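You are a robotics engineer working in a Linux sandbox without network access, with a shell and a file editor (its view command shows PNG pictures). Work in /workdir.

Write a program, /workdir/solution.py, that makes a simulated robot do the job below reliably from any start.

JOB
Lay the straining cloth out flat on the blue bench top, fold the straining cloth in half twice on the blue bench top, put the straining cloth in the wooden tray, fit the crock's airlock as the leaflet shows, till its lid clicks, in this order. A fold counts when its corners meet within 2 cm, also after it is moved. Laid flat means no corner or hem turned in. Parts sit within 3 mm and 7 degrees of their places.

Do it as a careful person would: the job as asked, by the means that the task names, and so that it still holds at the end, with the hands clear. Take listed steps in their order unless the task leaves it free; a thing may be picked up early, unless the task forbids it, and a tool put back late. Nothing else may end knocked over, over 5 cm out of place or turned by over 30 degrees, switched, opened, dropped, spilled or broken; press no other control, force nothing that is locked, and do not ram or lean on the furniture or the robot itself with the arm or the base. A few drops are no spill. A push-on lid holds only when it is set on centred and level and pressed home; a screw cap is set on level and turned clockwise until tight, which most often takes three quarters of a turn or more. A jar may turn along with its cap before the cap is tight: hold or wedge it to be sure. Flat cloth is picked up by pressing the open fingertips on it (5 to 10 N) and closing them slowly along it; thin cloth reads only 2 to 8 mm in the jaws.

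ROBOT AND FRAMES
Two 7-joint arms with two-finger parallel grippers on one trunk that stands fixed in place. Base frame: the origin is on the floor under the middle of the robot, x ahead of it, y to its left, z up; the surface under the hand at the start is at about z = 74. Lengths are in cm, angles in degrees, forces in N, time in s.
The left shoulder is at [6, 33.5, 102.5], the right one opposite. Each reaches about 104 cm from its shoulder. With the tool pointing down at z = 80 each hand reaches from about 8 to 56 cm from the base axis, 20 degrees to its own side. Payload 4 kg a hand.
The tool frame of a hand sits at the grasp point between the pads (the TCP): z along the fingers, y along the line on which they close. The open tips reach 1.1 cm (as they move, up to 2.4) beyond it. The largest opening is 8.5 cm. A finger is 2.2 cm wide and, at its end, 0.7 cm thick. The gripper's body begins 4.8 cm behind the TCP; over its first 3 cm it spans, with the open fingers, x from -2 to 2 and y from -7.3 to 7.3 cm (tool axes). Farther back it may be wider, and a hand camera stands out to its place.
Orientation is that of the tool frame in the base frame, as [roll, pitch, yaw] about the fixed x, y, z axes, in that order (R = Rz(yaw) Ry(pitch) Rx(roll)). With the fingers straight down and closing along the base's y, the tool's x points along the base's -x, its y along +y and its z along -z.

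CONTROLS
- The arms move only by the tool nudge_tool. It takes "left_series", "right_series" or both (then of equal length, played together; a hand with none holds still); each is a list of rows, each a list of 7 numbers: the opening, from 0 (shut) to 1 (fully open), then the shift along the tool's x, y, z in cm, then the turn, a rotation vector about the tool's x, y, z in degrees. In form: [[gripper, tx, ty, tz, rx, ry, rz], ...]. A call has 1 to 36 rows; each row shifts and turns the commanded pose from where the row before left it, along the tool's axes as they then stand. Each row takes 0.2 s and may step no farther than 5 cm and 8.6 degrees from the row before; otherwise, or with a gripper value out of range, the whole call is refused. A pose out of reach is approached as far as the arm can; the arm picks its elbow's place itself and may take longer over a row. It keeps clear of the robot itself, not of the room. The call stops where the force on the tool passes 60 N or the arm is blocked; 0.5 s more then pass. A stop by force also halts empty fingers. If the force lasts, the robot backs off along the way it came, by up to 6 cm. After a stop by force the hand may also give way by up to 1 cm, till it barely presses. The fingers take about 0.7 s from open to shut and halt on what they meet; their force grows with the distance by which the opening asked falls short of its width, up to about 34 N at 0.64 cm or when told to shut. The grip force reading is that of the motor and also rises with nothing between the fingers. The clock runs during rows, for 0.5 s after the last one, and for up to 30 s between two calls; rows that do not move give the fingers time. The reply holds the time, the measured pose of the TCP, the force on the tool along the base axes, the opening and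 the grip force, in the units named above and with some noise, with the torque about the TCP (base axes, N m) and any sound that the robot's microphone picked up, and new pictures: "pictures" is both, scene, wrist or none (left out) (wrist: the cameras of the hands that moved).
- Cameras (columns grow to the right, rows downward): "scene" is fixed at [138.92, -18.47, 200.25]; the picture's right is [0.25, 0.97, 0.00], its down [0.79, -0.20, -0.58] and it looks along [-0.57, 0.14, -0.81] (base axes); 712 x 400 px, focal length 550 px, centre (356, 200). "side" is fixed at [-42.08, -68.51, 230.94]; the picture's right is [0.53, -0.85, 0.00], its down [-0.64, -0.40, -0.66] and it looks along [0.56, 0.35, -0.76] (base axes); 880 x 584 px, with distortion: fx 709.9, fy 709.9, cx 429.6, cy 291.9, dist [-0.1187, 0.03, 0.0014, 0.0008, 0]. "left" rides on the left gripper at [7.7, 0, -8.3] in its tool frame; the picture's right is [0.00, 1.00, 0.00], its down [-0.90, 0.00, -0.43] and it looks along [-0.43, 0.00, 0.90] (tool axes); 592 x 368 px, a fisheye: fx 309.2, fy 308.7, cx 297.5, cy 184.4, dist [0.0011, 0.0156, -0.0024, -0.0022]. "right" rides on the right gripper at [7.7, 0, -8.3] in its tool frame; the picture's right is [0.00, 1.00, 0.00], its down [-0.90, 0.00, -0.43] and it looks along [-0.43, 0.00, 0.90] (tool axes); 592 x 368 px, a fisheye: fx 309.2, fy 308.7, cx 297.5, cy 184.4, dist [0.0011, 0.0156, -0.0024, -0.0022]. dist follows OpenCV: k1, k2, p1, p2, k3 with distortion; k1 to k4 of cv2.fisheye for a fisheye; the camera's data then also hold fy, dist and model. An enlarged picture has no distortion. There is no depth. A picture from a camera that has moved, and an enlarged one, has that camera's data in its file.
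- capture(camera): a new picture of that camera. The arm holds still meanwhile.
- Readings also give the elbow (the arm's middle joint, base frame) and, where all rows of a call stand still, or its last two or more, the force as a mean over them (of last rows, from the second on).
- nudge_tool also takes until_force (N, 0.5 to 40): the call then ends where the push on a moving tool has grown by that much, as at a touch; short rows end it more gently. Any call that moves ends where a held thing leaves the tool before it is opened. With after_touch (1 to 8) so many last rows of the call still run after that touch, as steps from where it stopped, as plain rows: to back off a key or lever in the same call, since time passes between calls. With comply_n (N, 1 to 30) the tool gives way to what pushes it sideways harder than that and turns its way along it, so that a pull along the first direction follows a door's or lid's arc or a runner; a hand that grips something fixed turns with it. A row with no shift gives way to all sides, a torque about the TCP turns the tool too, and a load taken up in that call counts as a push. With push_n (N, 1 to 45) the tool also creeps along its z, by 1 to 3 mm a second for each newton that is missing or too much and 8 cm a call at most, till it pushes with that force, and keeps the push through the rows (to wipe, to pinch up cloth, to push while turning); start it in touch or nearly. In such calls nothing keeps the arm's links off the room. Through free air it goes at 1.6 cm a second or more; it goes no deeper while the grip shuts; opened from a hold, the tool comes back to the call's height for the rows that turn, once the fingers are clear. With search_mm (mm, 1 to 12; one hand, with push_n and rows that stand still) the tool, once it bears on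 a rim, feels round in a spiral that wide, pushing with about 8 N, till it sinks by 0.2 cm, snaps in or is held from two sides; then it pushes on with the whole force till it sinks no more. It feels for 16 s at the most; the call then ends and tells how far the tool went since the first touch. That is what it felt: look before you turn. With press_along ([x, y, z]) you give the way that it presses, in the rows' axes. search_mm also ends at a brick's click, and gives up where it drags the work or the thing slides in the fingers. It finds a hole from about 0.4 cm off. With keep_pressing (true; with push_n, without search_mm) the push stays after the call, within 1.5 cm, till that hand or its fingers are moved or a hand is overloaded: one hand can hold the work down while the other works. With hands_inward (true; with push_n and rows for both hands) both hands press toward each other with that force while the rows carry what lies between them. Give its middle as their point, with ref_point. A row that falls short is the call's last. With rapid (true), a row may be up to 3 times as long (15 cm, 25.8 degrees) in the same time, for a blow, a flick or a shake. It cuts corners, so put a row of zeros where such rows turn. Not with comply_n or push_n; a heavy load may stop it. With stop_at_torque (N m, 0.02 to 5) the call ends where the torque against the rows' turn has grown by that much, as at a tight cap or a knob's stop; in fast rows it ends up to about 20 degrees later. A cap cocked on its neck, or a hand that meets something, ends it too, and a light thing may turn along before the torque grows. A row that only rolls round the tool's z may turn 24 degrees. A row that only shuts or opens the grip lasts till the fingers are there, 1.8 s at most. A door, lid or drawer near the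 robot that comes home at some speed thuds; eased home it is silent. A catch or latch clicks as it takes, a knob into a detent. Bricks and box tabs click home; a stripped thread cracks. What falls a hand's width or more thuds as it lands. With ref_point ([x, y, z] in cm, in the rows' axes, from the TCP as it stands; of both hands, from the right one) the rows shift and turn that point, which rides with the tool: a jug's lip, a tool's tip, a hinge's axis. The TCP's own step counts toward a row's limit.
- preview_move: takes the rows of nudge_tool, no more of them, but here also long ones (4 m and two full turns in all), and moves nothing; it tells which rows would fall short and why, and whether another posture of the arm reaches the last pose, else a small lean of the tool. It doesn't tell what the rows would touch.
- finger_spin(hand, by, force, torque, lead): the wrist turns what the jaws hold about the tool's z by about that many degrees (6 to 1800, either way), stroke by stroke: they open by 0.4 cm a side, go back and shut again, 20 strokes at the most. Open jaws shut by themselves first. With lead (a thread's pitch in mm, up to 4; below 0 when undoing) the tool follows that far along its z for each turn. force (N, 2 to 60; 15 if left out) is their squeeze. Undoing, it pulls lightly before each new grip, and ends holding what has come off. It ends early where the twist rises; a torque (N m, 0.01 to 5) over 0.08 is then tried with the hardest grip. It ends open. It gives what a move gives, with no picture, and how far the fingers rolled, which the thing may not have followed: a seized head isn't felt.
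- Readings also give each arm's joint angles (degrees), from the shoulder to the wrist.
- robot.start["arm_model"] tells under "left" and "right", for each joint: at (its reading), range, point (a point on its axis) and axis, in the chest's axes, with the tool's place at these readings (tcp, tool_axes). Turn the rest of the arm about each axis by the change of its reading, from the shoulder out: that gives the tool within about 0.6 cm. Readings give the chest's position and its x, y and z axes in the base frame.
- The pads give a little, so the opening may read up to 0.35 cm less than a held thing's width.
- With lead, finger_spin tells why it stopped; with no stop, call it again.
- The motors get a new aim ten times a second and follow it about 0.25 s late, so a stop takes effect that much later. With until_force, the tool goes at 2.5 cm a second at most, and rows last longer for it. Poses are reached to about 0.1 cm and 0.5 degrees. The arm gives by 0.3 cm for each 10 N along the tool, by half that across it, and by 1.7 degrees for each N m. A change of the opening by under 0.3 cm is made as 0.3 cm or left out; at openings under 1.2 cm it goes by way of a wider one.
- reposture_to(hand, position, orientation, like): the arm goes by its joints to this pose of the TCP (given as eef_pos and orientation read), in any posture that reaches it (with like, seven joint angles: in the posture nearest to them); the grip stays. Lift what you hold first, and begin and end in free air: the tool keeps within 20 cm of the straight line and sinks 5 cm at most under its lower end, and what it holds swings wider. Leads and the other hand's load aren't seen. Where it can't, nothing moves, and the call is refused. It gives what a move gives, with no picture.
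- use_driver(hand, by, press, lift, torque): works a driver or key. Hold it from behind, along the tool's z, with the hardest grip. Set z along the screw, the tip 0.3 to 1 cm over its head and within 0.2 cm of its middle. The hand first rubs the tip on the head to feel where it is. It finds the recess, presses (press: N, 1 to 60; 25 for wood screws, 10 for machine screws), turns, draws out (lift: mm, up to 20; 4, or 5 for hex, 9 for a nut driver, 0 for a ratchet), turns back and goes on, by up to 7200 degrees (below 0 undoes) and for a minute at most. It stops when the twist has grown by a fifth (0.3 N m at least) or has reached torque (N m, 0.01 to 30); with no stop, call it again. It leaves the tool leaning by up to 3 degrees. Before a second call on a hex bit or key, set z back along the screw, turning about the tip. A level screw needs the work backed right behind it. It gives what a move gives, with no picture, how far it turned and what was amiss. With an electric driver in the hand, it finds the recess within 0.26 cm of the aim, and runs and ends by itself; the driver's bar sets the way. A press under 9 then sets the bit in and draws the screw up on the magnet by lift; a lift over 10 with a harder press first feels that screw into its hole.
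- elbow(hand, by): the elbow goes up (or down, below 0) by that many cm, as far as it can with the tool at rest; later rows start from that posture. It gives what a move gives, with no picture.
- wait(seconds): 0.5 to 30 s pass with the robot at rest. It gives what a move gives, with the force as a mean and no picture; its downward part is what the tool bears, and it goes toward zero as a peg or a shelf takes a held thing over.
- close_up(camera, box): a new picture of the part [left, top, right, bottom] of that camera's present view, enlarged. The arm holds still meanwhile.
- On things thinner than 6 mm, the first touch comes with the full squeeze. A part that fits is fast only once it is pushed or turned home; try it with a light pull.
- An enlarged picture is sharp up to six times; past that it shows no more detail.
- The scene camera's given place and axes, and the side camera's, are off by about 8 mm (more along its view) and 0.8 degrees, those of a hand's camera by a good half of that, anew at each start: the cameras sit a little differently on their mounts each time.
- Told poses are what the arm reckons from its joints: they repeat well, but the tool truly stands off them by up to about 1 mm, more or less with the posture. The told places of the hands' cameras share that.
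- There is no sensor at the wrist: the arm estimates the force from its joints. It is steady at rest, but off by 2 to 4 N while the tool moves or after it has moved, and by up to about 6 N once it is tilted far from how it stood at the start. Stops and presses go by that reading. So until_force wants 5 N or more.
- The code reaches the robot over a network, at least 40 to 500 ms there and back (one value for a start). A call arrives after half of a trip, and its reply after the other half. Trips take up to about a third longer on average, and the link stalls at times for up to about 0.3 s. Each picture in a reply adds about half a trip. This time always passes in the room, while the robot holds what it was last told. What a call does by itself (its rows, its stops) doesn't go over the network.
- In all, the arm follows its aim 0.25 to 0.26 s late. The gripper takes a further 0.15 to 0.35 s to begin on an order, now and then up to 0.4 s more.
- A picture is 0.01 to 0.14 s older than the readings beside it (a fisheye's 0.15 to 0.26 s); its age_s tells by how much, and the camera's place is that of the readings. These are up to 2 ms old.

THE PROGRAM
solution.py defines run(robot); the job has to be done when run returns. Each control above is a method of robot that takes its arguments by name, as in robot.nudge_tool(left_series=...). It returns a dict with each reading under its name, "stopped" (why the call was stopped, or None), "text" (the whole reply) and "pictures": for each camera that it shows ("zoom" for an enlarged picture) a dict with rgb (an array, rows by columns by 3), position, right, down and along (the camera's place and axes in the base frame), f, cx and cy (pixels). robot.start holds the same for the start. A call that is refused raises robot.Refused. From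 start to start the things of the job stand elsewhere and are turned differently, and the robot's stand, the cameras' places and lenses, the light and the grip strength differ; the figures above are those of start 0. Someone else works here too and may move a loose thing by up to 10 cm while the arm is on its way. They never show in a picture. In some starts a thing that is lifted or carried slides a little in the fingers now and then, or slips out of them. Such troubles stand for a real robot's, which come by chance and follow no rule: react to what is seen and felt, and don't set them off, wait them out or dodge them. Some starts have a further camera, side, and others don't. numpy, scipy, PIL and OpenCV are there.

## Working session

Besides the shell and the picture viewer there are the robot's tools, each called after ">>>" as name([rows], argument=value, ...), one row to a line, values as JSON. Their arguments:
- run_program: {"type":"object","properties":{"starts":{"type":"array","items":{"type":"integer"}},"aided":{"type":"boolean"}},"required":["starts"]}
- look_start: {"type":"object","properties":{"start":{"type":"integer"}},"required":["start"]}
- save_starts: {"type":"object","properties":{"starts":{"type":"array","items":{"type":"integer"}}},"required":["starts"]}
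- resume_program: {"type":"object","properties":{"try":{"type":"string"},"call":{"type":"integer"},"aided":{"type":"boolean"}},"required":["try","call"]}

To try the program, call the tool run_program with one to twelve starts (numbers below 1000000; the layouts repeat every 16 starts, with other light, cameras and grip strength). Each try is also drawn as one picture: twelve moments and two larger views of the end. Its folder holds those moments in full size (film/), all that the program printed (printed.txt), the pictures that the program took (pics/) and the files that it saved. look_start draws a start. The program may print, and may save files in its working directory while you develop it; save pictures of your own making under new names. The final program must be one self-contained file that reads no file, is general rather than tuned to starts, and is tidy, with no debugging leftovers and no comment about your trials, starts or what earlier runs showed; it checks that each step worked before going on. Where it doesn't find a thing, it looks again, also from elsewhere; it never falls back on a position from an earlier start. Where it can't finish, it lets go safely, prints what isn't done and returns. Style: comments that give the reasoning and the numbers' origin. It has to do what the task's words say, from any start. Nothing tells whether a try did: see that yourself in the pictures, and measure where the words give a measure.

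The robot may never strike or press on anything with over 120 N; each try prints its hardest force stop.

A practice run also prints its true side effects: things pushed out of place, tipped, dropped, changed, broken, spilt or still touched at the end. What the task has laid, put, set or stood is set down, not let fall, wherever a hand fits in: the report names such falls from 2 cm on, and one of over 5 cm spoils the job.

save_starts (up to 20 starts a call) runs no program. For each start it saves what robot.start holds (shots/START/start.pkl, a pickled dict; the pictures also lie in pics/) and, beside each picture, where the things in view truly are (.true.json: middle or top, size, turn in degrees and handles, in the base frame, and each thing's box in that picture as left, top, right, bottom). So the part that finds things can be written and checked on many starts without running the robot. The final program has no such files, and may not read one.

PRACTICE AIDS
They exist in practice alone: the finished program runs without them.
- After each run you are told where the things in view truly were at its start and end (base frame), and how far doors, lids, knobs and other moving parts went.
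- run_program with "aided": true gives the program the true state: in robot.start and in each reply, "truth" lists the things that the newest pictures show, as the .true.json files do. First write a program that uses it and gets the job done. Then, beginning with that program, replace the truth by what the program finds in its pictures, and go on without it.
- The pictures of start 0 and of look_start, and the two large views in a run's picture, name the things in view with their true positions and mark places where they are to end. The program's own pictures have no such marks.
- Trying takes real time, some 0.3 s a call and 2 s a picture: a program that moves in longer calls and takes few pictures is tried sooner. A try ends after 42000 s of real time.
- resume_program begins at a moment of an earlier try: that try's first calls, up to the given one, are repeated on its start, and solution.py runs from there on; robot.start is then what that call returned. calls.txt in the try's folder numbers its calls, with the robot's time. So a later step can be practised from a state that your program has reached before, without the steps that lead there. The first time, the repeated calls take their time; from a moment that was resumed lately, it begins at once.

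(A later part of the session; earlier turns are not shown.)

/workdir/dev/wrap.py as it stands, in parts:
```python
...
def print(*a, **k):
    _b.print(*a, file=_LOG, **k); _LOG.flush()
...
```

```bash
cd /workdir; cat src/a_geom.py
```

```text
"""Lay the straining cloth flat, fold it twice, put it in the tray, then fit the crock's airlock.

Everything is found with the two hand cameras. Lengths are in cm, angles in degrees, forces in N, all in the
base frame. "Near" and "far" are as the robot sees them.
"""
import math
from collections import namedtuple

import cv2
import numpy as np
from scipy import ndimage as ndi
from scipy.cluster.hierarchy import fcluster, linkage
from scipy.optimize import least_squares, minimize
from scipy.spatial.transform import Rotation as Rot

HANDS = ('left', 'right')
SIDE = {'left': 1, 'right': -1}
AHEAD, LEFT, UP = np.eye(3)

# From the robot's description.
TOP = 74.0                              # the bench top
OPEN = 8.5                              # largest opening
TIP = 2.4                               # shut fingertips beyond the tool point
FINGER_HALF, FINGER_THICK = 1.1, 0.7
CAMERA = np.array([7.7, 0, -8.3])       # hand camera in the tool frame
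CAMERA_TILT = 25.5                      # its axis against the fingers
# From the arm model: the wrist lies 31 cm behind the tool point, and the elbow's range keeps it between 24 and
# 73.5 cm from the shoulder. A few cm are kept in hand at either end.
WRIST, NEAREST, FARTHEST = 31.0, 29.0, 69.0
UPPER_ARM, FOREARM = 42.0, 31.4


class Trouble(Exception):
    """A step did not do what it should."""


# ------------------------------------------------------------------------------------------------ geometry

def unit(v):
    v = np.asarray(v, float)
    return v / (np.linalg.norm(v) + 1e-9)


def distance(a, b):
    return np.linalg.norm(np.asarray(a) - np.asarray(b), axis=-1)


def heading(angle):
    return np.array([math.cos(math.radians(angle)), math.sin(math.radians(angle))])


def angle_of(v):
    return math.degrees(math.atan2(v[1], v[0]))


def wrap(angle, period=360):
    return (angle + period / 2) % period - period / 2


def across(v):
    """v turned a quarter to the left."""
    return np.array([-v[1], v[0]])


def turned(axis, angle):
    return Rot.from_rotvec(unit(axis) * angle, degrees=True).as_matrix()


def spun(points, angle):
    return np.asarray(points) @ turned(UP, angle)[:2, :2].T


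def angle_between(R0, R1):
    return math.degrees(Rot.from_matrix(R0.T @ R1).magnitude())


def grid(reach, step):
    """Offsets that fill a square."""
    line = np.arange(-reach, reach + step / 2, step)
    return np.stack(np.meshgrid(line, line), -1).reshape(-1, 2)


# ---------------------------------------------------------------------------------------------- hand poses

# A waypoint: tool point, tool axes, opening and least number of rows. None keeps what there is.
Way = namedtuple('Way', 'p R gap rows', defaults=(None, None, None, 1))


def shoulder(hand):
    return np.array([6, 33.5 * SIDE[hand], 102.5])


def downward(azimuth=0.0, lean=0.0):
    """Fingers down, the camera toward the azimuth, and the fingers leaning that way too."""
    return turned(UP, azimuth) @ turned(LEFT, -lean) @ np.diag([1.0, -1, -1])


def sideways(hand, dip, roll=0.0, toe=0.0):
    """Fingers toward the other hand, dip below level and toe toward the far side.

    At roll 0 the pads face up and down and the camera is on the far side; rolling to -180 takes it round
    underneath, the way that the edge of a cloth turns as it is folded away from the robot.
    """
    s = SIDE[hand]
    return turned(UP, s * toe) @ turned(AHEAD, s * (dip - 90)) @ downward(-s * roll)


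def swing_and_roll(hand, R):
    """R as a swing of the fingers from straight down and a roll about them, which follows the last joint."""
    axis = np.cross(-UP, R[:, 2])
    swing = unit(axis) * math.degrees(math.atan2(np.linalg.norm(axis), -R[2, 2]))
    azimuth = angle_of(Rot.from_rotvec(-swing, degrees=True).apply(R[:, 0]))
    return np.r_[swing, wrap(-SIDE[hand] * azimuth + 22) - 22]


def from_swing_and_roll(hand, turn):
    return Rot.from_rotvec(turn[:3], degrees=True).as_matrix() @ downward(-SIDE[hand] * turn[3])


def tip_length(gap):
    """The fingers move on a linkage: 2.4 cm beyond the tool point when shut, 1.1 when open."""
    return np.interp(gap, [0, 2.6, 4.24, 6.45, OPEN], [TIP, 2.38, 2.22, 1.79, 1.09])


def tip_at(tip, R, gap=None, rows=1):
    """The waypoint at which the fingers, when shut, end at tip."""
    return Way(np.asarray(tip, float) - TIP * R[:, 2], R, gap, rows)


def above(xy, height, R, gap=0.0):
    """The waypoint with the middle of the fingertips over xy and their lowest edge so high over the bench."""
    lowest = FINGER_HALF * abs(R[2, 0]) + (gap / 2 + FINGER_THICK) * abs(R[2, 1])
    return Way(np.r_[xy, TOP + height + lowest] - tip_length(gap) * R[:, 2], R, gap)


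def touching(xy, height, R, gap=0.0):
    """As above, but with that end of leaning fingertips over xy which touches first."""
    return above(xy + R[:2, 0] * FINGER_HALF * np.clip(R[2, 0] / 0.1, -1, 1), height, R, gap)


def arm_at(hand, way):
    """From the shoulder to the wrist, and how far the upper arm leans from upright with the elbow at its highest."""
    reach = way.p - WRIST * way.R[:, 2] - shoulder(hand)
    span = np.linalg.norm(reach)
    return reach, math.acos(reach[2] / span) - math.acos(min(1, (UPPER_ARM ** 2 + span ** 2 - FOREARM ** 2)
                                                             / (2 * UPPER_ARM * span)))


def elbow_at(hand, way):
    """From the shoulder to the elbow at its highest, and from there to the wrist."""
    reach, lean = arm_at(hand, way)
    upper = UPPER_ARM * (unit(reach * (1, 1, 0)) * math.sin(lean) + UP * math.cos(lean))
    return upper, reach - upper


def strain(hand, way):
    """By about how many cm the arm would have to stretch or fold too far, or bring the wrist in too near.

    The upper arm has to lean forward by 8 degrees: where it stands upright, the shoulder's joints line up and swing.
    """
    reach, lean = arm_at(hand, way)
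    span = np.linalg.norm(reach)
    return max(0.0, span - FARTHEST, NEAREST - span, (math.radians(8) - lean) * UPPER_ARM)


def wrist_at(hand, way):
    """How far the wrist is bent and rolled. Its limits are 117 and 175 degrees."""
    x, y, z = unit(elbow_at(hand, way)[1]) @ way.R
    return math.degrees(math.acos(z)), abs(angle_of((x, y)))


def cramp(hand, way):
    """By how many degrees the wrist comes too near to its limits, or to being straight, where it flips."""
    bend, roll = wrist_at(hand, way)
    return max(0, bend - 100, 18 - bend) + max(0, roll - 140) * min(1, bend / 40)


def dipped(hand, pose, dip):
    """pose(dip), or with the fingers as much steeper as the wrist needs."""
    return min((pose(dip + more) for more in range(0, 31, 3)), key=lambda way: max(110, wrist_at(hand, way)[0]))


def eased(hand, way):
    """The waypoint, moved level toward the shoulder or away from it as far as the arm needs."""
    inward = unit((shoulder(hand) - way.p + WRIST * way.R[:, 2]) * (1, 1, 0))
    return min((way._replace(p=way.p + inward * k) for k in sorted(range(-10, 25), key=abs)),
               key=lambda each: strain(hand, each))


def within_reach(hand, tip, R, toward=None):
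    """R, with the fingers leaned away from the shoulder, or in a given direction, as little as reaches tip."""
    axis = np.cross(np.asarray(tip) - shoulder(hand) if toward is None else toward, UP)
    for lean in range(0, 57, 2):
        leaned = turned(axis, lean) @ R
        if distance(tip - (TIP + WRIST) * leaned[:, 2], shoulder(hand)) < FARTHEST:
            break
    return leaned


def hand_balls(way):
    """Centres and radii of balls that cover fingers, linkage, body, wrist and cameras."""
    gap = way.gap or 0.0
    tip = tip_length(gap)
    finger = [(gap / 2 + 0.3, tip - 0.8, 1.1), (gap / 2 + 0.6, tip - 2.5, 1.3), (gap / 2 + 1.3, tip - 4.5, 1.7),
              (3.6 + gap * 0.2, -5.0, 2.0), (3.6 + gap * 0.2, -7.0, 2.1)]
    balls = np.array([(0, s * y, z, r) for s in (1, -1) for y, z, r in finger]
                     + [(0, 0, -9, 4.0), (0, 0, -13, 4.5), (0, 0, -18, 4.7), (0, 0, -24, 4.7), (0, 0, -30, 5.0),
                        (8.2, 0, -9.0, 2.6), (5.5, 2.5, -15.5, 2.6), (5.5, -2.5, -15.5, 2.6)])
    return way.p + balls[:, :3] @ way.R.T, balls[:, 3]


def clearance(way, posts):
    """Least gap between a hand and upright cylinders (x, y, radius, top)."""
    centres, radii = hand_balls(way)
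    least = 99.0
    for x, y, radius, top in posts:
        beside, over = distance(centres[:, :2], (x, y)) - radius, centres[:, 2] - top
        gaps = np.where((beside > 0) & (over > 0), np.hypot(beside, over), np.maximum(beside, over))
        least = min(least, (gaps - radii).min())
    return least


def arm_balls(hand, way):
    """Those of the hand, and more along the arm: 5 cm, and the 1.5 cm by which the robot keeps clear of itself."""
    (centres, radii), (upper, fore), steps = hand_balls(way), elbow_at(hand, way), np.linspace(0.2, 1, 6)[:, None]
    return np.r_[centres, shoulder(hand) + np.r_[upper * steps, upper + fore * steps[:-1]]], np.r_[radii, [6.5] * 11]


def arms_apart(left, right):
    """Least gap between the arms, each given by its balls."""
    return (distance(left[0][:, None], right[0][None]) - left[1][:, None] - right[1][None]).min()
```

```bash
cd /workdir; for f in 020_start5 021_start14 022_start2 029_start61; do echo == $f; grep -h 'other arm' runs/$f/log.txt | cut -c1-420; done; echo; grep -h -c 'lay_down' runs/0[23]*/log.txt | sort | uniq -c; grep -h -E 'Laying the cloth flat|Trouble with|Fitting the airlock|missed a corner' runs/0{22,29,31}*/log.txt | sed -E 's/after [0-9]+ s//' | cut -c1-120 | sort | uniq -c
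```

```text
== 020_start5
  #165 t364.1 see_cloth<see<quarter_turn | l p[42.8, -13.8, 86.2] F[0, 1, 0] g0.00/23 J[44, 43, -15, 81, 16, 48, -110] | r p[73.4, -6.4, 89.1] F[2, -2, -1] g0.00/22 J[21, 60, 14, 39, -23, 75, 36] | left hand out of reach, approached as far as the arm can: row 2 (row 2: the arm would meet the other arm; short by 3.1 cm and 0.0 degrees)
  #166 t365.4 rest<see_cloth<see | l p[42.8, -13.9, 90.7] F[1, 1, 0] g7.88/0 J[43, 40, -17, 78, 16, 54, -110] | r p[70.9, -7.2, 95.0] F[0, -3, 1] g8.44/0 J[22, 53, 14, 43, -22, 77, 36] | left hand out of reach, approached as far as the arm can: row 2 (row 2: the arm would meet the other arm; short by 3.3 cm and 0.0 degrees)
  #167 t366.6 rest<see_cloth<see | l p[42.8, -13.8, 91.9] F[2, 0, 0] g8.48/0 J[43, 39, -17, 77, 16, 56, -109] | left hand out of reach, approached as far as the arm can: row 1 (row 1: the arm would meet the other arm; short by 2.4 cm and 0.0 degrees)
== 021_start14
  #299 t636.4 pinch<pinch_pass<lay_flat | l p[62.0, -25.5, 98.6] F[1, -1, -2] g5.04/0 J[58, 52, 6, 52, 31, 46, -57] | r p[82.8, -33.0, 98.4] F[3, 0, 2] g5.04/0 J[8, 52, 8, 42, 9, 64, -37] | left hand out of reach, approached as far as the arm can: row 15 (row 15: the arm would meet the other arm; short by 2.1 cm and 2.0 degrees)
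== 022_start2
  #147 t303.7 see_cloth<see<quarter_turn | l p[42.0, -23.1, 98.8] F[-1, 0, 0] g1.45/0 J[47, 41, -26, 66, 27, 60, -119] | r p[64.2, -13.2, 99.8] F[1, 1, 0] g1.45/0 J[12, 48, 6, 45, -22, 92, 38] | left hand out of reach, approached as far as the arm can: row 5 (row 5: the arm would meet the other arm; short by 1.1 cm and 0.0 degrees)
== 029_start61
  #275 t595.8 pinch<reshuffle<lay_flat | l p[50.5, -26.4, 94.9] F[10, 30, 23] g5.00/0 J[40, 52, -22, 52, 9, 57, 20] | left hand out of reach, approached as far as the arm can: row 14 (row 14: the arm would meet the other arm; short by 1.9 cm and 1.0 degrees)
  #339 t738.6 pinch<reshuffle<lay_flat | l p[47.2, -25.3, 95.6] F[-2, 1, -2] g5.04/0 J[45, 45, -11, 61, -5, 52, 25] | left hand out of reach, approached as far as the arm can: row 15 (row 15: the arm would meet the other arm; short by 3.3 cm and 0.0 degrees) | stopped in row 15 (right hand): the arm was blocked (hand on the other arm); the commanded pose is now the measured one
Laying the cloth flat: a move was stopped: stopped in row 15 (right hand): the arm was blocked (hand on the other arm); the

     54 0
      3 12
      1 13
      2 14
      1 15
      1 2
      1 35
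      2 4
      1 5
      1 7
      1 Fitting the airlock: a move was stopped: stopped in row 10 (left hand): the held thing left the tool; the commanded pose
      1 Fitting the airlock: a move was stopped: stopped in row 15 (left hand): the held thing left the tool; the commanded pose
      1 Fitting the airlock: a move was stopped: stopped in row 18 (left hand): the held thing left the tool; the commanded pose
      1 Fitting the airlock: a move was stopped: stopped in row 7 (left hand): the held thing left the tool; the commanded pose 
      1 Fitting the airlock: a move was stopped: stopped in row 8 (left hand): the held thing left the tool; the commanded pose 
      1 Fitting the airlock: a move was stopped: stopped in row 9 (left hand): the held thing left the tool; the commanded pose 
      1 Fitting the airlock: the cup is not where it was seen
      2 Fitting the airlock: the fingers missed the lid
      3 Laying the cloth flat: a hand does not hold the cloth
      4 Laying the cloth flat: a move was stopped: out of reach
      1 Laying the cloth flat: a move was stopped: stopped in row 1 (right hand): the arm was blocked; the commanded pose is now
      1 Laying the cloth flat: a move was stopped: stopped in row 1 (right hand): the held thing left the tool; the commanded po
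      1 Laying the cloth flat: a move was stopped: stopped in row 15 (right hand): the arm was blocked (hand on the other arm); 
```

```bash
cd /workdir; cat mock2.py | head -220; cat src/d_find.py | sed -n 1,60p
```

```text
import sys,pickle,json,types,collections
from dv import *
import kin,t4,builtins
import dv; G=dv.__dict__
G["peek"]=G["force_restart"]=G["note"]=G["wrists"]=G["_cloth"]=lambda *a:None; G["corner_near"]=lambda p,g,*a:g
NAMES={'crock':'cider crock','ring':'green neck ring','lid':'red airlock lid','block':'drilled block','bung':'rubber bung','cup':'airlock cup','float':'yellow float'}
LIM=np.array([175,126,175,141,175,117,175])
def where():
    f=sys._getframe(2); n=[]
    while f and f.f_code.co_name!='run':
        if f.f_code.co_name not in('play','go','go_warily','aim','<lambda>','g'): n.append(f.f_code.co_name)
        f=f.f_back
    return n[0] if n else 'run'
class Mock:
    class Refused(Exception): pass
    def __init__(s,i):
        s.T=pickle.load(open('/tmp/layouts.pkl','rb'))[i]; s.start=pickle.load(open('shots/%d/start.pkl'%i,'rb')); s.st=dict(s.start,stopped=None,text='snap'); s.bad=collections.defaultdict(float); s.times=collections.defaultdict(float)
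        s.q={h:np.array(s.start[h+'_joint angles']) for h in HANDS}; tb=s.T['blue bench top_top']['top']; s.bench=Bench(tb[0]-34.8,tb[1]-62.8,tb[1]+62.8)
        s.things={n:np.array(s.T[m]['centre'][:2]) for n,m in NAMES.items()}; s.solid=0.3; s.site=None; s.name=None; s.lane=0; s.lanes=[]
    def flag(s,k,v):
        if v>0: s.bad[k]=max(s.bad[k],round(float(v),1))
    def nudge_tool(s,**k):
        json.dumps(k); w=where(); hs=[h for h in HANDS if h+'_series' in k]; n=len(k[hs[0]+'_series']); assert 0<n<=36
        if w=='insert' and 'until_force' in k: pass
        cur={h:Way(np.array(s.st[h+'_eef_pos']),Rot.from_euler('xyz',s.st[h+'_orientation'],degrees=True).as_matrix(),s.st[h+'_finger_gap']) for h in HANDS}
        s.st['stopped']=None
        if w=='pinch_pass' and 'until_force' in k: n=max(1,n-3); s.st['stopped']='touch'
        for j in range(n):
            for h in hs:
                r=k[h+'_series'][j]; assert 0<=r[0]<=1 and np.linalg.norm(r[1:4])<=5 and np.linalg.norm(r[4:])<=8.6,r
                c=cur[h]; cur[h]=c=Way(c.p+c.R@r[1:4],c.R@Rot.from_rotvec(r[4:],degrees=True).as_matrix(),r[0]*8.5)
                q0=s.q[h]; s.q[h]=t4.ik(h,q0,c.p,c.R); e=distance(kin.fk(h,s.q[h])[0],c.p)*3
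                s.flag((w,h,'ik'),e-1); s.flag((w,h,'jump'),abs(s.q[h]-q0).max()-45)
                for a in range(7): s.flag((w,h,'j%d'%(a+1)),abs(s.q[h][a])-LIM[a])
                if s.site and s.site.tray and w not in('insert','seat_home','push'):
                    s.flag((w,h,'things'),0.7-clearance(c,posts_of({a:b for a,b in s.site.things.items() if a!=s.name})))
                    if os.environ.get('G') and clearance(c,posts_of({a:b for a,b in s.site.things.items() if a!=s.name}))<0.7:
                        C,r=hand_balls(c); gs=[(min(clearance(c,posts_of({a:b})) for _ in [0]),a) for a,b in s.site.things.items() if a!=s.name]; g,a=min(gs)
                        builtins.print('%.0f'%s.st['time'],w,h,j,n,a,round(g,1),'thing',(s.site.things[a]-(s.bench.edge,s.bench.left-62.8)).round(1),'tip',(c.p+2.4*c.R[:,2]-(s.bench.edge,s.bench.left-62.8,74)).round(1),'z',c.R[:,2].round(2))
                    if w!='move_tray': s.flag((w,h,'tray'),0.2-clearance(c,tray_posts(s.site.tray)))
                    if os.environ.get('T') and w!='move_tray' and clearance(c,tray_posts(s.site.tray))<0.2:
                        C,r=hand_balls(c); Pp=np.array(tray_posts(s.site.tray)); d=np.hypot(np.maximum(0,distance(C[:,None,:2],Pp[None,:,:2])-1.2),np.maximum(0,C[:,None,2]-TRAY_TOP))-r[:,None]; b=d.min(1).argmin()
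                        builtins.print(w,h,'ball',b,(C[b]-np.r_[s.site.tray.centre,TRAY_TOP]).round(1),r[b],d.min().round(1))
                C,r=hand_balls(c); C,r=C[[3,4,8,9]+list(range(10,18))],r[[3,4,8,9]+list(range(10,18))]
                dx,dz=s.bench.edge-C[:,0],C[:,2]-TOP
                s.flag((w,h,'bench'),0.1-(np.where((dx>0)&(dz>0),np.hypot(dx,dz),np.maximum(dx,dz))-r).min())
                gg=np.where((dx>0)&(dz>0),np.hypot(dx,dz),np.maximum(dx,dz))-r
                if os.environ.get('B') and gg.min()<0.1: builtins.print(w,h,j,n,'ball',gg.argmin(),gg.min().round(1),(c.p+2.4*c.R[:,2]-(s.bench.edge,0,74)).round(1),(C[gg.argmin()]-(s.bench.edge,0,74)).round(1))
                P=kin.fk(h,s.q[h])[2]; s.flag((w,h,'wall'),P[3:,1].max()+3-s.bench.left)
                s.flag((w,h,'trunk'),16-np.hypot(*P[5,:2]))
            s.flag((w,'hands'),1-arms_apart(arm_balls('left',cur['left']),arm_balls('right',cur['right'])))
            if os.environ.get('H') and arms_apart(arm_balls('left',cur['left']),arm_balls('right',cur['right']))<0: builtins.print('%.0f'%s.st['time'],w,hs,j,n,cur['left'].p.round(),cur['right'].p.round(),round(arms_apart(arm_balls('left',cur['left']),arm_balls('right',cur['right'])),1))
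        for h in hs:
            s.st[h+'_eef_pos']=list(cur[h].p); s.st[h+'_orientation']=list(Rot.from_matrix(cur[h].R).as_euler('xyz',degrees=True)); s.st[h+'_joint angles']=list(s.q[h])
            solid={'move_tray':0.75}.get(w,0.3) if s.name is None else width_of(PARTS[s.name])
            s.st[h+'_finger_gap']=max(solid,cur[h].gap); s.st[h+'_gripper_force']=22
        if os.environ.get('V'): builtins.print('%-16s'%w,*['%s %s p%s ey%.0f'%(h[0],s.q[h].round().astype(int).tolist(),cur[h].p.round().astype(int).tolist(),kin.fk(h,s.q[h])[2][3,1]) for h in hs])
        dt=n*0.2+0.75; s.st['time']+=dt; s.times[w]+=dt; assert s.st['time']<1900,s.out[:5]; return dict(s.st)
    def reposture_to(s,hand,position,orientation,like):
        s.flag(('reposture',hand,str(s.q[hand].round())),1); s.q[hand]=kin.ik(hand,like,np.array(position),downward(),40)[0]
        s.st[hand+'_eef_pos']=position; s.st[hand+'_orientation']=orientation; s.st[hand+'_joint angles']=list(s.q[hand]); return dict(s.st)
    def elbow(s,hand,by):
        s.q[hand]=t4.elbow_up(hand,s.q[hand]); s.st[hand+'_joint angles']=list(s.q[hand]); s.st['time']+=2; s.times['elbow']+=2; return dict(s.st)
    def capture(s,camera): s.st['time']+=0.6; return s.start
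    def close_up(s,camera,box): s.st['time']+=0.6; return {'pictures':{'zoom':s.start['pictures'][camera]}}
class FakeCloth:
    def __init__(s,centre,size,angle=0,open=1,gaps=(0,0,0,0)):
        s.centre=np.array(centre,float); s.size=np.array(size,float); s.angle=angle; s.open=open; s.gaps=np.array(gaps,float); s.mask=np.zeros((2,2),bool); s.points=np.zeros((2,2,2)); s.plan=s
        s.corners=s.centre+spun(np.array([(-1,1),(-1,-1),(1,-1),(1,1)])*s.size/2,angle)
        s.rim=np.concatenate([np.linspace(s.corners[k-1],s.corners[k],100) for k in range(4)])
    def at(s,m,p): return (abs(spun(p-s.centre,-s.angle))<s.size/2).all(-1)*1.0
    def outline(s,sizes):
        c=s.corners.copy(); tips=np.array([p+unit(s.centre-p)*g for p,g in zip(c,s.gaps)]); return Outline(c,s.angle,s.size,tips,s.gaps,0)
    def front(s,depth): return s.outline(0)
    def hem_ends(s): return [(s.centre+(3,8),np.array([0,1.])),(s.centre+(-2,-8),np.array([0,-1.]))]
def trial(i,deep):
    M=Mock(i); b=M.bench; e=b.edge; t=M.T['wooden tray_top']; tray=Tray(np.array(t['top'][:2]),wrap(t['yaw'],90),np.array([26.5,26.5]))
    heap=FakeCloth(M.T['straining cloth']['centre'][:2],(17,19),0,0.24)
    G['find_bench']=lambda p:b; G['find_tray']=lambda p,_:M.site.tray if M.site else tray; G['edge_near']=lambda *a:e
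    G['find_things']=lambda p,b,known=(),skip=():{a:c for a,c in M.things.items() if a not in skip}
    Eyes.calibrate=lambda s,h:s.plain[h][1:]
    Site.cloth_in=lambda s,*a:(setattr(M,'site',s),M.cloth)[1]; M.cloth=heap
    D,W=(LENGTH,WIDTH) if deep else (WIDTH,LENGTH)
    def seq(lane):
        yield FakeCloth((e+22,lane),(D,W),10,0.6,(9,2,4,12))
        yield FakeCloth((e+22,lane),(W,D),-5,0.7,(2,9,12,4))
        yield FakeCloth((e+22,lane),(D,W),-5,0.8,(3,3,9,9))
        yield FakeCloth((e+22,lane),(D,W),4,0.9,(1,1,3,3))
        yield FakeCloth((e+D/2+1.5,lane),(D,W),0,1,(1.3,1.3,1.3,1.3))
        yield FakeCloth((e+D/2+1.5,lane),(D,W))
    def hook(name,after,before=None):
        f=getattr(ClothWork,name+'0',getattr(ClothWork,name)); setattr(ClothWork,name+'0',f)
        def g(s,*a,**k):
            r=f(s,*a,**k); after(s,r,*a); return r
        g.__name__=name; setattr(ClothWork,name,g)
    def chosen(s,r,*a):
        M.lanes.append('%d/%d'%(round(s.lane-b.left+62.8),s.dip)); M.lane=s.lane
        if not hasattr(M,'seq'): M.seq=seq(s.lane)
    def nxt(s,r,*a): M.cloth=next(M.seq)
    def slid(s,r,spots,pivot,target,turn):
        c=M.cloth; size,ang=c.size,c.angle+turn
        if abs(ang)>45: size,ang=size[::-1],wrap(ang,90)
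        M.cloth=FakeCloth(target+spun(c.centre-pivot,turn),size,ang,c.open,c.gaps)
    def let(s,r,*a):
        if sys._getframe(2).f_code.co_name=='fold':
            c=M.cloth; M.cloth=FakeCloth(c.centre-(PULL,0)+spun((c.size[0]/4,0),c.angle),c.size*(0.5,1),c.angle)
    hook('turn_back',lambda s,r,o,k:k==3 and nxt(s,r)); hook('choose_lane',chosen); hook('pinch_pass',nxt); hook('face_pass',nxt); hook('slide',slid); hook('let_go_of_faces',let)
    def in_tray(s):
        s.see_tray(); M.ins=getattr(M,'ins',0)+1
        return FakeCloth(s.tray.centre,(D/2,W/2),0,0.25,[3*bool(os.environ.get('OUT') and M.ins==1)]*4)
    Site.see_cloth_in_tray=in_tray
    if os.environ.get('OUT'):
        def again(s,r,*a):
            M.cloth=FakeCloth((e+D/2+1.5,s.lane),(D,W)); assert M.st['time']<1100
        hook('reshuffle',again)
    def locate(s,guess,edges,reach,rise=0,axis=UP,**k):
        s.eyes.enlarged('left',guess,4); return Circle(guess,axis,0.2 if guess[2]<82 and abs(M.axes[M.name][2])<0.5 else 0.9)
    Airlock.locate=locate
    rng=np.random.default_rng(i); M.axes={n:UP for n in PARTS}
    if M.T['airlock cup']['tilt']>45: M.axes['cup']=np.r_[heading(-6) if i==2 else unit(M.things['float']-M.things['cup']),0]
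    if os.environ.get('FALL'):
        for n in ('bung','cup','float','lid'): M.axes[n]=np.r_[heading(rng.uniform(0,360)),0]
    G['lying']=lambda plan,name:(np.r_[M.things[name],plan.z],M.axes[name]*(1 if name in('cup','bung') else rng.choice([-1,1])))
    G['upside_down']=lambda p,c,name:M.axes[name][2]<-0.5
    t0=getattr(Airlock,'t0',Airlock.shift_part); Airlock.t0=t0
    def g(s,name,middle,axis,R0,xy,R1):
        r=t0(s,name,middle,axis,R0,xy,R1); M.axes[name]=R1@R0.T@M.axes[name]; M.things[name]=xy; return r
    Airlock.shift_part=g
    l0=getattr(Airlock,'l0',Airlock.lying_cup_grip); Airlock.l0=l0
    def g(s,*a):
        r=l0(s,*a); M.out.append(('cup cost',round(r[0],1))); return r
    Airlock.lying_cup_grip=g
    f0=getattr(Airlock,'f0',Airlock.fit); Airlock.f0=f0
    def fit(s,name): M.name=name; f0(s,name)
    Airlock.fit=fit
    G['print']=lambda *a,**k:M.out.append(a); M.out=[]
    if os.environ.get('NOCLOTH'): G['put_cloth_away']=lambda *a:None
    run(M)
    import builtins
    builtins.print(i,'edge %.1f yb %.0f lane %.0f t %.0f'%(e,b.left-62.8,M.lane-b.left+62.8,M.st['time']),M.lanes[-5:],[o for o in M.out if o[0] not in('lane','sunk','MISSES','SIDES','FRONT','FAR')][:3],'\n    ',' '.join('%s=%s'%('.'.join(k),v) for k,v in M.bad.items()),flush=True)
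    return M
if __name__=='__main__':
    from multiprocessing import Pool
    def one(a): 
        M=trial(*a); return dict(M.times)
    with Pool(os.cpu_count()) as p: r=p.map(one,[(i,int(sys.argv[1])) for i in (map(int,sys.argv[2:]) if sys.argv[2:] else range(15))])
    print({k:round(v) for k,v in r[0].items()})
# ------------------------------------------------------------------------------------------ finding things

# Sizes as measured in the pictures. The bench stands square to the robot, with walls behind and on the left and
# the leaflet on its last third.
BENCH_LENGTH, BENCH_DEPTH, LEAFLET = 125.6, 69.6, 43.0
TRAY_SIDE, TRAY_SHORT_SIDE, TRAY_WALL, TRAY_FLOOR, TRAY_TOP = 26.7, 25.7, 0.8, 74.4, 77.5
NECK_TOP = 89.2

Bench = namedtuple('Bench', 'edge right left')          # x of the near edge, y of the two ends
Tray = namedtuple('Tray', 'centre angle size')          # size along the angle and across it

# Radius and height of what shows from above, its hues and their least strength. The cup is white.
Look = namedtuple('Look', 'radius height hues strength')
LOOKS = {'crock': Look(5.5, 8.8, (16, 34), 0.35), 'ring': Look(2.75, 1.0, (-140, -50), 0.13),
         'lid': Look(2.05, 2.2, (33, 60), 0.4), 'block': Look(3.4, 3.0, (8, 28), 0.3),
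         'bung': Look(1.75, 2.8, (24, 42), 0.6), 'cup': Look(1.7, 4.5, None, 0.45),
         'float': Look(0.9, 3.4, (-25, 16), 0.2)}


def border(plan, axis, sign):
    """About where the blue top begins, coming along an axis from below (sign 1) or above (-1), if that shows."""
    blue = largest(plan.morph(plan.bench(), cv2.MORPH_OPEN, 0.6))
    blue, seen, places = (np.moveaxis(layer, axis, 0)[::sign] for layer in (blue, plan.seen, plan.points[..., axis]))
    first, lines = blue.argmax(0), np.arange(blue.shape[1])
    usable = (first > 3) & seen[np.maximum(first - 3, 0), lines]
    if usable.sum() < 10 * plan.density:
        return None
    return sign * np.percentile(sign * places[first, lines][usable], 15)    # things and glare only hide the border


def find_bench(pictures):
    plans = [Plan(picture, picture.position, np.array([32, 55]), density=4) for picture in pictures]
    edges, ends = ([place for place in (border(plan, *way) for plan in plans) if place is not None]
                   for way in ((0, 1), (1, -1)))
    if not edges or not ends:
        return None
    return Bench(np.median(edges), max(ends) - BENCH_LENGTH, max(ends))


def edge_near(picture, x, lines, reach):
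    """x of the bench's edge: the sharpest change of colour near x along the given lines of y. None if unclear."""
    half = np.ptp(lines) / 2
    plan = Plan(picture, (x, min(lines) + half), np.array([reach, half]) + 0.3, density=20)
    change = np.linalg.norm(ndi.gaussian_filter(plan.rgb.astype(np.float32), (2, 4, 0), order=(1, 0, 0)), axis=2)
    columns = ((np.asarray(lines) - plan.origin[1]) * plan.density).astype(int)
    columns = columns[plan.seen[:, columns].all(0)]
    places = plan.points[change[:, columns].argmax(0), 0, 0]
    agreeing = abs(places[:, None] - places) < 0.15
    if len(places) < 8 or agreeing.sum(1).max() < 0.4 * len(places):
        return None
    return places[agreeing[agreeing.sum(1).argmax()]].mean()


def find_tray(picture, bench):
    """The rectangle of the tray's size that most of the wood's outline lies on, if that is two sides or more.

    So neither cloth that touches the tray matters, nor floor and wall, which are brown too, right behind it.
    """
    plan = Plan(picture, picture.position, 40, TRAY_TOP, 6)
    x, y = np.moveaxis(picture.on_level(np.dstack([plan.points, np.full(plan.seen.shape, TRAY_TOP)]), TOP), -1, 0)
```

```bash
cd /workdir; cat > t52.py <<'E'
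import pickle,numpy as np
np.set_printoptions(precision=0,suppress=True,linewidth=200)
L=pickle.load(open('/tmp/layouts.pkl','rb'))
N={'crock':'cider crock','ring':'green neck ring','lid':'red airlock lid','block':'drilled block','bung':'rubber bung','cup':'airlock cup','float':'yellow float'}
for i in (range(len(L)) if isinstance(L,list) else sorted(L)):
    T=L[i]; tb=T['blue bench top_top']['top']; o=np.array([tb[0]-34.8,tb[1]])
    print(i,'edge %.0f mid %.0f'%tuple(o),*['%s %s'%(n,np.array(T[m]['centre'][:2])-o) for n,m in N.items()])
E
python3 t52.py; grep -n -E 'grip<|come_over|Fitting|fit \|' runs/031_start114/log.txt | sed -n 8,60p | cut -c1-200
```

```text
0 edge 37 mid -10 crock [26. 27.] ring [ 6. 51.] lid [21. 52.] block [ 8. 41.] bung [18. 42.] cup [10. 32.] float [25. 14.]
1 edge 32 mid 0 crock [39. 23.] ring [19. 28.] lid [30. 49.] block [ 8. 41.] bung [27. 36.] cup [16. 14.] float [14. 36.]
2 edge 37 mid -5 crock [37. 21.] ring [19. 25.] lid [26. 47.] block [ 8. 41.] bung [23. 34.] cup [13. 20.] float [27. 40.]
3 edge 37 mid -5 crock [34. 26.] ring [10. 16.] lid [16. 51.] block [ 8. 41.] bung [23. 41.] cup [27. 52.] float [14. 31.]
4 edge 37 mid 0 crock [36. 21.] ring [13. 16.] lid [19. 43.] block [ 8. 41.] bung [32. 45.] cup [23. 32.] float [21. 25.]
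5 edge 37 mid 0 crock [33. 44.] ring [13. 29.] lid [15. 22.] block [ 8. 41.] bung [21. 52.] cup [29. 14.] float [32. 25.]
6 edge 32 mid 0 crock [31. 32.] ring [ 4. 33.] lid [15. 15.] block [ 8. 41.] bung [ 3. 20.] cup [12. 32.] float [ 5. 26.]
7 edge 42 mid 5 crock [28. 34.] ring [14. 33.] lid [25. 50.] block [ 8. 41.] bung [13. 52.] cup [13. 21.] float [15. 16.]
8 edge 37 mid -10 crock [29. 26.] ring [14. 24.] lid [36. 46.] block [ 8. 41.] bung [11. 13.] cup [19. 40.] float [24. 55.]
9 edge 37 mid -10 crock [36. 28.] ring [24. 50.] lid [23. 30.] block [ 8. 41.] bung [19. 39.] cup [35. 45.] float [ 4. 32.]
10 edge 37 mid 0 crock [35. 27.] ring [ 6. 50.] lid [22. 29.] block [ 8. 41.] bung [21. 42.] cup [ 6. 27.] float [32. 48.]
11 edge 32 mid -15 crock [38. 22.] ring [14. 49.] lid [17. 23.] block [ 8. 41.] bung [25. 49.] cup [18. 15.] float [25. 39.]
12 edge 42 mid -10 crock [30. 28.] ring [16. 38.] lid [18. 54.] block [ 8. 41.] bung [17. 27.] cup [30. 48.] float [ 6. 47.]
13 edge 32 mid -5 crock [35. 21.] ring [21. 13.] lid [18. 35.] block [ 8. 41.] bung [ 4. 33.] cup [26. 34.] float [26. 57.]
14 edge 42 mid -5 crock [26. 17.] ring [26. 41.] lid [21. 32.] block [ 8. 41.] bung [ 8. 54.] cup [ 8. 29.] float [26. 48.]
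362:  #274 t563.6 fit | l p[69.8, 16.7, 95.3] F[-2, -1, -4] g5.61/34 J[16, 45, 4, 57, -3, 68, 2]
363:  #275 t564.8 sight<insert<fit | l p[69.8, 16.7, 93.8] F[1, 0, -3] g5.61/33 J[16, 45, 4, 59, -3, 66, 2]
368:  #278 t567.6 insert<fit | l p[74.1, 15.7, 92.0] F[-1, -1, -1] g5.61/33 J[15, 54, 4, 46, -3, 71, 2]
369:  #279 t571.0 insert<fit | l p[74.2, 15.8, 89.0] F[-1, -1, -2] g5.61/33 J[15, 55, 4, 49, -3, 66, 2]
371:  #280 t573.1 seat_home<fit | l p[73.9, 15.9, 93.0] F[0, 1, -2] g6.93/0 J[15, 53, 4, 46, -3, 72, 2]
372:  #281 t574.9 seat_home<fit | l p[69.3, 17.0, 93.7] F[0, 0, -2] g7.59/0 J[16, 45, 5, 61, -4, 65, 3]
375:  #283 t577.8 come_over<reach_standing<reach | l p[60.8, 29.6, 101.3] F[1, -1, -1] g5.19/0 J[4, 27, 4, 78, -5, 65, 16]
376:  #284 t579.3 come_over<reach_standing<reach | l p[60.8, 29.6, 86.8] F[0, 0, -2] g5.19/0 J[4, 36, 3, 92, -6, 43, 17]
379:  #286 t581.2 grip<pick<fit | l p[60.5, 29.4, 80.0] F[0, 0, -2] g5.19/0 J[3, 42, 2, 96, -7, 33, 18]
380:  #287 t582.9 grip<pick<fit | l p[60.5, 29.4, 77.8] F[0, 2, -1] g5.19/0 J[3, 44, 1, 96, -7, 30, 18]
381:  #288 t585.1 grip<pick<fit | l p[60.5, 29.4, 77.8] F[0, 2, 0] g3.32/18 J[3, 44, 1, 96, -7, 30, 18]
382:  #289 t588.2 fit | l p[69.3, 17.0, 96.8] F[0, -1, -2] g3.28/17 J[16, 44, 5, 57, -4, 70, 3]
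383:  #290 t589.4 sight<insert<fit | l p[69.3, 17.0, 95.4] F[0, -1, 0] g3.28/17 J[16, 44, 5, 58, -4, 68, 4]
388:  #293 t592.1 insert<fit | l p[74.2, 15.6, 93.6] F[0, 0, -3] g3.28/17 J[16, 53, 5, 43, -5, 74, 3]
389:  #294 t595.4 insert<fit | l p[74.2, 15.8, 91.6] F[-1, -1, 0] g3.28/17 J[16, 54, 5, 46, -5, 71, 3] | stopped in row 11 (left hand): the force on the tool changed by as much as was asked; the comma
391:  #295 t598.1 push<seat_home<fit | l p[74.2, 15.9, 91.6] F[-13, 4, 30] g3.28/17 J[15, 53, 4, 47, -5, 70, 4]
392:  #296 t599.1 push<seat_home<fit | l p[74.1, 15.9, 91.6] F[-2, 1, 16] g3.28/17 J[15, 53, 5, 48, -5, 69, 4]
393:  #297 t601.7 seat_home<fit | l p[73.6, 16.0, 94.2] F[-1, 0, -2] g4.93/0 J[16, 52, 5, 45, -4, 73, 3]
394:  #298 t603.1 seat_home<fit | l p[69.2, 17.1, 94.1] F[0, -1, -2] g5.61/0 J[16, 44, 4, 61, -4, 65, 4]
395:  #299 t604.1 seat_home<fit | l p[69.2, 17.1, 94.1] F[0, -1, -1] g5.61/0 J[16, 44, 4, 61, -4, 65, 4]
396:  #300 t605.0 seat_home<fit | l p[69.4, 17.1, 95.5] F[0, 0, -2] g5.61/0 J[16, 44, 5, 58, -4, 68, 3]
399:  #302 t608.5 come_over<reach_standing<reach | l p[52.1, 15.3, 101.4] F[-1, -1, -1] g4.99/0 J[32, 17, 9, 94, 4, 55, -26]
400:  #303 t610.2 come_over<reach_standing<reach | l p[52.0, 15.4, 88.9] F[1, 0, -2] g4.99/0 J[31, 27, 9, 106, 4, 34, -27]
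405:  #307 t615.9 come_over<reach<pick | l p[51.7, 15.0, 101.4] F[-1, 0, -2] g4.99/0 J[22, 32, 11, 70, -14, 87, -5]
406:  #308 t618.4 come_over<reach<pick | l p[52.4, 14.8, 86.0] F[0, 0, -2] g4.99/0 J[21, 58, 10, 54, -14, 98, -8]
407:  #309 t619.6 grip<pick<fit | l p[52.4, 14.7, 81.0] F[-1, 0, -2] g4.99/0 J[21, 62, 10, 56, -14, 93, -7]
408:  #310 t621.9 grip<pick<fit | l p[52.4, 14.8, 77.0] F[0, 0, -1] g4.99/0 J[21, 65, 9, 57, -14, 89, -7]
409:  #311 t624.1 grip<pick<fit | l p[52.4, 14.8, 77.0] F[0, 0, -1] g3.37/33 J[21, 65, 9, 57, -14, 89, -7]
410:  #312 t626.2 fit | l p[52.1, 14.9, 98.3] F[2, 0, -1] g2.49/0 J[22, 42, 11, 59, -13, 98, -8] | heard: thud | stopped in row 7 (left hand): the held thing left the tool; the commanded pose is now t
411:Fitting the airlock: a move was stopped: stopped in row 7 (left hand): the held thing left the tool; the commanded pose i
412:  #313 t628.4 put_back<fit | l p[52.1, 14.9, 103.2] F[1, 0, -2] g4.95/0 J[21, 41, 11, 52, -13, 106, -9]
413:  #314 t630.5 see_things<fit | l p[51.7, 14.0, 111.2] F[-1, -2, -2] g8.51/0 J[42, 9, 14, 90, 11, 59, -32]
415:  #316 t633.0 see_things<fit | l p[57.8, 36.1, 111.1] F[-1, -2, -2] g8.51/0 J[14, 10, 23, 89, -9, 56, 11]
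417:crock 0.44 lid 0.88 block 0.81 cup 0.7 float 0.88   #318 t636.0 come_over<reach_standing<reach | l p[56.4, 14.3, 101.2] F[-1, 0, -2] g5.04/0 J[37, 23, 19, 86, -2, 57, -19]
418:  #319 t637.6 come_over<reach_standing<reach | l p[56.4, 14.4, 88.8] F[0, 0, -2] g5.04/0 J[35, 32, 16, 98, -5, 37, -18]
423:  #323 t643.4 come_over<shift_part<put_right | l p[55.1, 13.5, 101.5] F[-1, 0, -1] g5.04/0 J[32, 32, 19, 70, -10, 80, -10]
424:  #324 t645.2 come_over<shift_part<put_right | l p[55.2, 13.6, 85.9] F[-1, 1, -3] g5.04/0 J[32, 41, 18, 85, -14, 57, -6]
425:  #325 t646.3 grip<shift_part<put_right | l p[55.2, 13.5, 80.9] F[-1, -1, -2] g5.04/0 J[31, 45, 16, 87, -15, 50, -6]
426:  #326 t648.7 grip<shift_part<put_right | l p[55.2, 13.6, 76.9] F[-1, 0, 0] g5.04/0 J[30, 48, 15, 89, -16, 45, -5]
427:  #327 t650.9 grip<shift_part<put_right | l p[55.3, 13.6, 77.0] F[-2, 0, 3] g3.41/33 J[30, 48, 15, 89, -16, 45, -5]
428:  #328 t653.8 come_over<shift_part<put_right | l p[44.0, 0.2, 101.4] F[-1, 0, -2] g3.41/33 J[52, 28, 20, 76, -10, 77, -33]
429:  #329 t655.6 come_over<shift_part<put_right | l p[44.2, 0.3, 86.0] F[-1, 1, -2] g3.41/33 J[51, 37, 16, 91, -13, 53, -30]
436:  #336 t671.8 come_over<reach<pick | l p[46.0, 0.4, 101.1] F[-1, 1, -2] g5.04/0 J[28, 40, 1, 60, -20, 95, -23]
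437:  #337 t673.7 come_over<reach<pick | l p[46.5, -0.0, 85.9] F[0, 0, -2] g5.04/0 J[30, 63, 2, 47, -18, 101, -27]
438:  #338 t674.8 grip<pick<fit | l p[46.5, -0.1, 80.9] F[0, 2, -1] g5.04/0 J[30, 66, 2, 49, -18, 96, -26]
439:  #339 t677.2 grip<pick<fit | l p[46.5, -0.1, 76.8] F[-1, -2, -1] g5.04/0 J[30, 69, 2, 49, -18, 93, -24]
440:  #340 t679.9 grip<pick<fit | l p[46.5, -0.1, 76.8] F[-1, -2, -1] g3.32/25 J[30, 69, 2, 49, -18, 93, -24]
441:  #341 t682.0 fit | l p[46.2, 0.5, 99.3] F[0, 0, -2] g2.60/0 J[29, 42, 2, 60, -20, 95, -23] | heard: thud | stopped in row 8 (left hand): the held thing left the tool; the commanded pose is now th
442:Fitting the airlock: a move was stopped: stopped in row 8 (left hand): the held thing left the tool; the commanded pose i
443:  #342 t684.2 put_back<fit | l p[46.2, 0.5, 104.4] F[1, 1, -3] g4.99/0 J[29, 41, 2, 52, -20, 102, -26]
444:  #343 t686.3 see_things<fit | l p[51.7, 14.1, 111.3] F[-2, 0, -1] g8.47/0 J[38, 9, 10, 90, 12, 59, -33]
446:  #345 t688.7 see_things<fit | l p[57.7, 36.1, 111.2] F[-1, -1, -2] g8.47/0 J[11, 10, 19, 89, -8, 56, 10]
448:crock 0.44 lid 0.88 block 0.82 cup 0.7 float 0.87   #347 t692.9 come_over<reach_standing<reach | l p[55.1, 1.6, 101.4] F[-1, 0, -3] g4.99/0 J[45, 30, 13, 74, 2, 64, -35]
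```

```bash
cd /workdir; sed -n 60,150p src/d_find.py; cat ed.py; cat rr.sh; cat dev/r3.py
```

```text
    x, y = np.moveaxis(picture.on_level(np.dstack([plan.points, np.full(plan.seen.shape, TRAY_TOP)]), TOP), -1, 0)
    on_bench = (x > bench.edge + 0.7) & (x < bench.edge + BENCH_DEPTH - 0.7) & (y > bench.right + 0.7)
    wood = plan.coloured((5, 31), 0.3) & on_bench
    wood = largest(plan.morph(plan.morph(wood, cv2.MORPH_CLOSE, 0.2), cv2.MORPH_OPEN, 0.4))
    if wood.sum() < 150 * plan.density ** 2:
        return None
    rim, middle = plan.rim(wood), plan.points[wood].mean(0)
    rim = rim[plan.at(plan.morph(on_bench & plan.seen, cv2.MORPH_ERODE, 0.5), rim) > 0.5] - middle
    nadir, height = picture.position[:2] - middle, picture.position[2]
    line, shifts, best = np.arange(-25, 25, 0.1), np.arange(-5, 5, 0.05), (0, None)
    for angle in np.arange(-45, 45, 0.5):
        counts = [ndi.gaussian_filter1d(np.histogram(places, np.r_[line, 25])[0] * 5.0 / plan.density, 2)
                  for places in spun(rim, -angle).T]    # at a peak, the cm of outline on that line
        for size in np.array([(TRAY_SIDE, TRAY_SHORT_SIDE), (TRAY_SHORT_SIDE, TRAY_SIDE)]):
            votes = []
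            for count, span, under in zip(counts, size, spun(nadir, -angle)):
                sides = shifts[:, None] + (-span / 2, span / 2) - under
                # Of a wall that faces the camera, the outline shows the foot, which seems nearer to it than the rim.
                sides *= np.where(sides * (1, -1) > 0, (height - TRAY_TOP) / (height - TOP), 1)
                votes.append(np.interp(under + sides, line + 0.05, count).sum(1))
            votes = np.array(votes)
            if votes.max(1).sum() > best[0] and votes.max(1).min() > 12:
                best = (votes.max(1).sum(), Tray(middle + spun(shifts[votes.argmax(1)], angle), angle, size))
    print('TRAYVOTES', round(float(best[0])))  #DEV
    return best[1] if best[0] > 35 else None


def tray_posts(tray):
    offsets = [offset for offset in grid(1, 0.2) if abs(offset).max() > 0.9]
    return [(*(tray.centre + spun(offset * (tray.size / 2 - 0.8), tray.angle)), 1.2, TRAY_TOP) for offset in offsets]


def posts_of(things):
    """Upright cylinders (x, y, radius, top) round the things; the cup may be standing or lying."""
    shapes = {'crock': [(5.75, 85), (3.5, 87), (2.0, NECK_TOP)], 'cup': [(2.0, 81), (4.0, 77.4)],
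              'block': [(4.4, 77)], 'float': [(0.9, 78)]}
    return [(*xy, radius, top) for name, xy in things.items()
            for radius, top in shapes.get(name, [(LOOKS[name].radius, TOP + LOOKS[name].height)])]


def coloured_like(plan, name):
    look = LOOKS[name]
    if look.hues is None:                               # warmer or lighter than the top round it, glare or not
        warmer, lighter = (layer - ndi.median_filter(layer[::4, ::4], 3 * plan.density).repeat(4, 0).repeat(4, 1)
                           [:len(layer), :layer.shape[1]] for layer in (plan.warm, plan.light))
        return ((warmer > 0.12) | (lighter > 0.2)) & (plan.strength < look.strength)
    return plan.coloured(look.hues, look.strength)


def find_things(pictures, bench, known=(), skip=()):
    """Where the crock and the small things stand, as far as they show. known: posts of what isn't sought.

    Each is sought as a patch of its colour and size with blue top round it, at its own height so that the views
    agree; what has been found hides what lies behind it.
    """
    centre, half, density = (bench.edge + LEAFLET / 2 + 2, bench.left - 35), np.array([LEAFLET / 2 + 6, 37]), 5
    things, posts = {}, list(known)
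    for name, look in LOOKS.items():
        if name in skip:
            continue
        plans = [Plan(picture, centre, half, TOP + look.height, density) for picture in pictures]
        shown = [plan.seen & ~plan.hidden_by(posts) for plan in plans]

        def share(masks, inner, outer):
            radii = np.hypot(*np.mgrid[-40:41, -40:41]) / density
            kernel = ((radii >= inner) & (radii <= outer)).astype(np.float32)
            part, whole = (cv2.filter2D(np.sum(layers, 0, dtype=np.float32), -1, kernel / kernel.sum())
                           for layers in ([mask & each for mask, each in zip(masks, shown)], shown))
            return part / (whole + 0.15)

        own, blue = [coloured_like(plan, name) for plan in plans], [plan.bench() for plan in plans]
        hole = {'ring': 2.0, 'bung': 0.6}.get(name, 0)
        around = (look.radius + 1.2, look.radius + 2.4)
        score = share(own, hole, look.radius - 0.1) * (1 - share(own, *around)) * (0.3 + 0.7 * share(blue, *around))
        if hole:
            score *= 1 - share(own, 0, hole - 0.3) / 2
        x, y = np.moveaxis(plans[0].points, -1, 0)
        score *= (x > bench.edge) & (x < bench.edge + LEAFLET - 1) & (y < bench.left)
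        if score.max() > 0.2:
            things[name] = plans[0].points[largest(score > 0.9 * score.max())].mean(0)
            posts.append((*things[name], look.radius + 0.8, posts_of({name: things[name]})[0][3]))
        print(name, round(float(score.max()), 2), end=' ')  #DEV
    return things


def sub(f,a,b):
    f='/workdir/src/'+f if '/' not in f else f
    s=open(f).read(); assert s.count(a)==1,(f,a,s.count(a)); open(f,'w').write(s.replace(a,b))
def between(f,a,b,new):
    f='/workdir/src/'+f if '/' not in f else f
    s=open(f).read(); assert s.count(a)==1,(f,a,s.count(a)); i=s.index(a); j=s.index(b,i+1) if b else len(s); open(f,'w').write(s[:i]+new+s[j:])
#!/bin/bash
cd /workdir; (cat dev/r0.py $1; echo "E = dict($2)") > /tmp/r.py; ./mk.sh dev /tmp/r.py; date
ERR = {'left': [-0.0809, -0.3173, 0.0786, -0.2594, -0.0049, 0.0995], 'right': [0.015, -0.0467, 0.6978, -0.3591, 0.1017, 0.4807]}
def _eyes(s, arms):
    s.arms = arms; s.error = {h: np.array(v) for h, v in ERR.items()}; s.plain = {hand: [] for hand in HANDS}
    for h in HANDS: s.plain[h].append(Picture(arms.robot.capture(camera=h)['pictures'][h], arms.pose(h), s.error[h]))
Eyes.__init__ = _eyes
def _run(robot):
    globals().update(E); print(E)
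    site = _site(robot); work = ClothWork(site); peek('start'); print('MISSES 0. 0. 0. 0. 0. 0.')
    outline = work.quarter_turn(FOLDED, work.see)
    if E.get('full'):
        packet = work.fold(outline, DOUBLE); site.tray = site.tray; work.put_in_tray(packet)
    else: work.at_edge(outline, DOUBLE.overhang, work.see)
```

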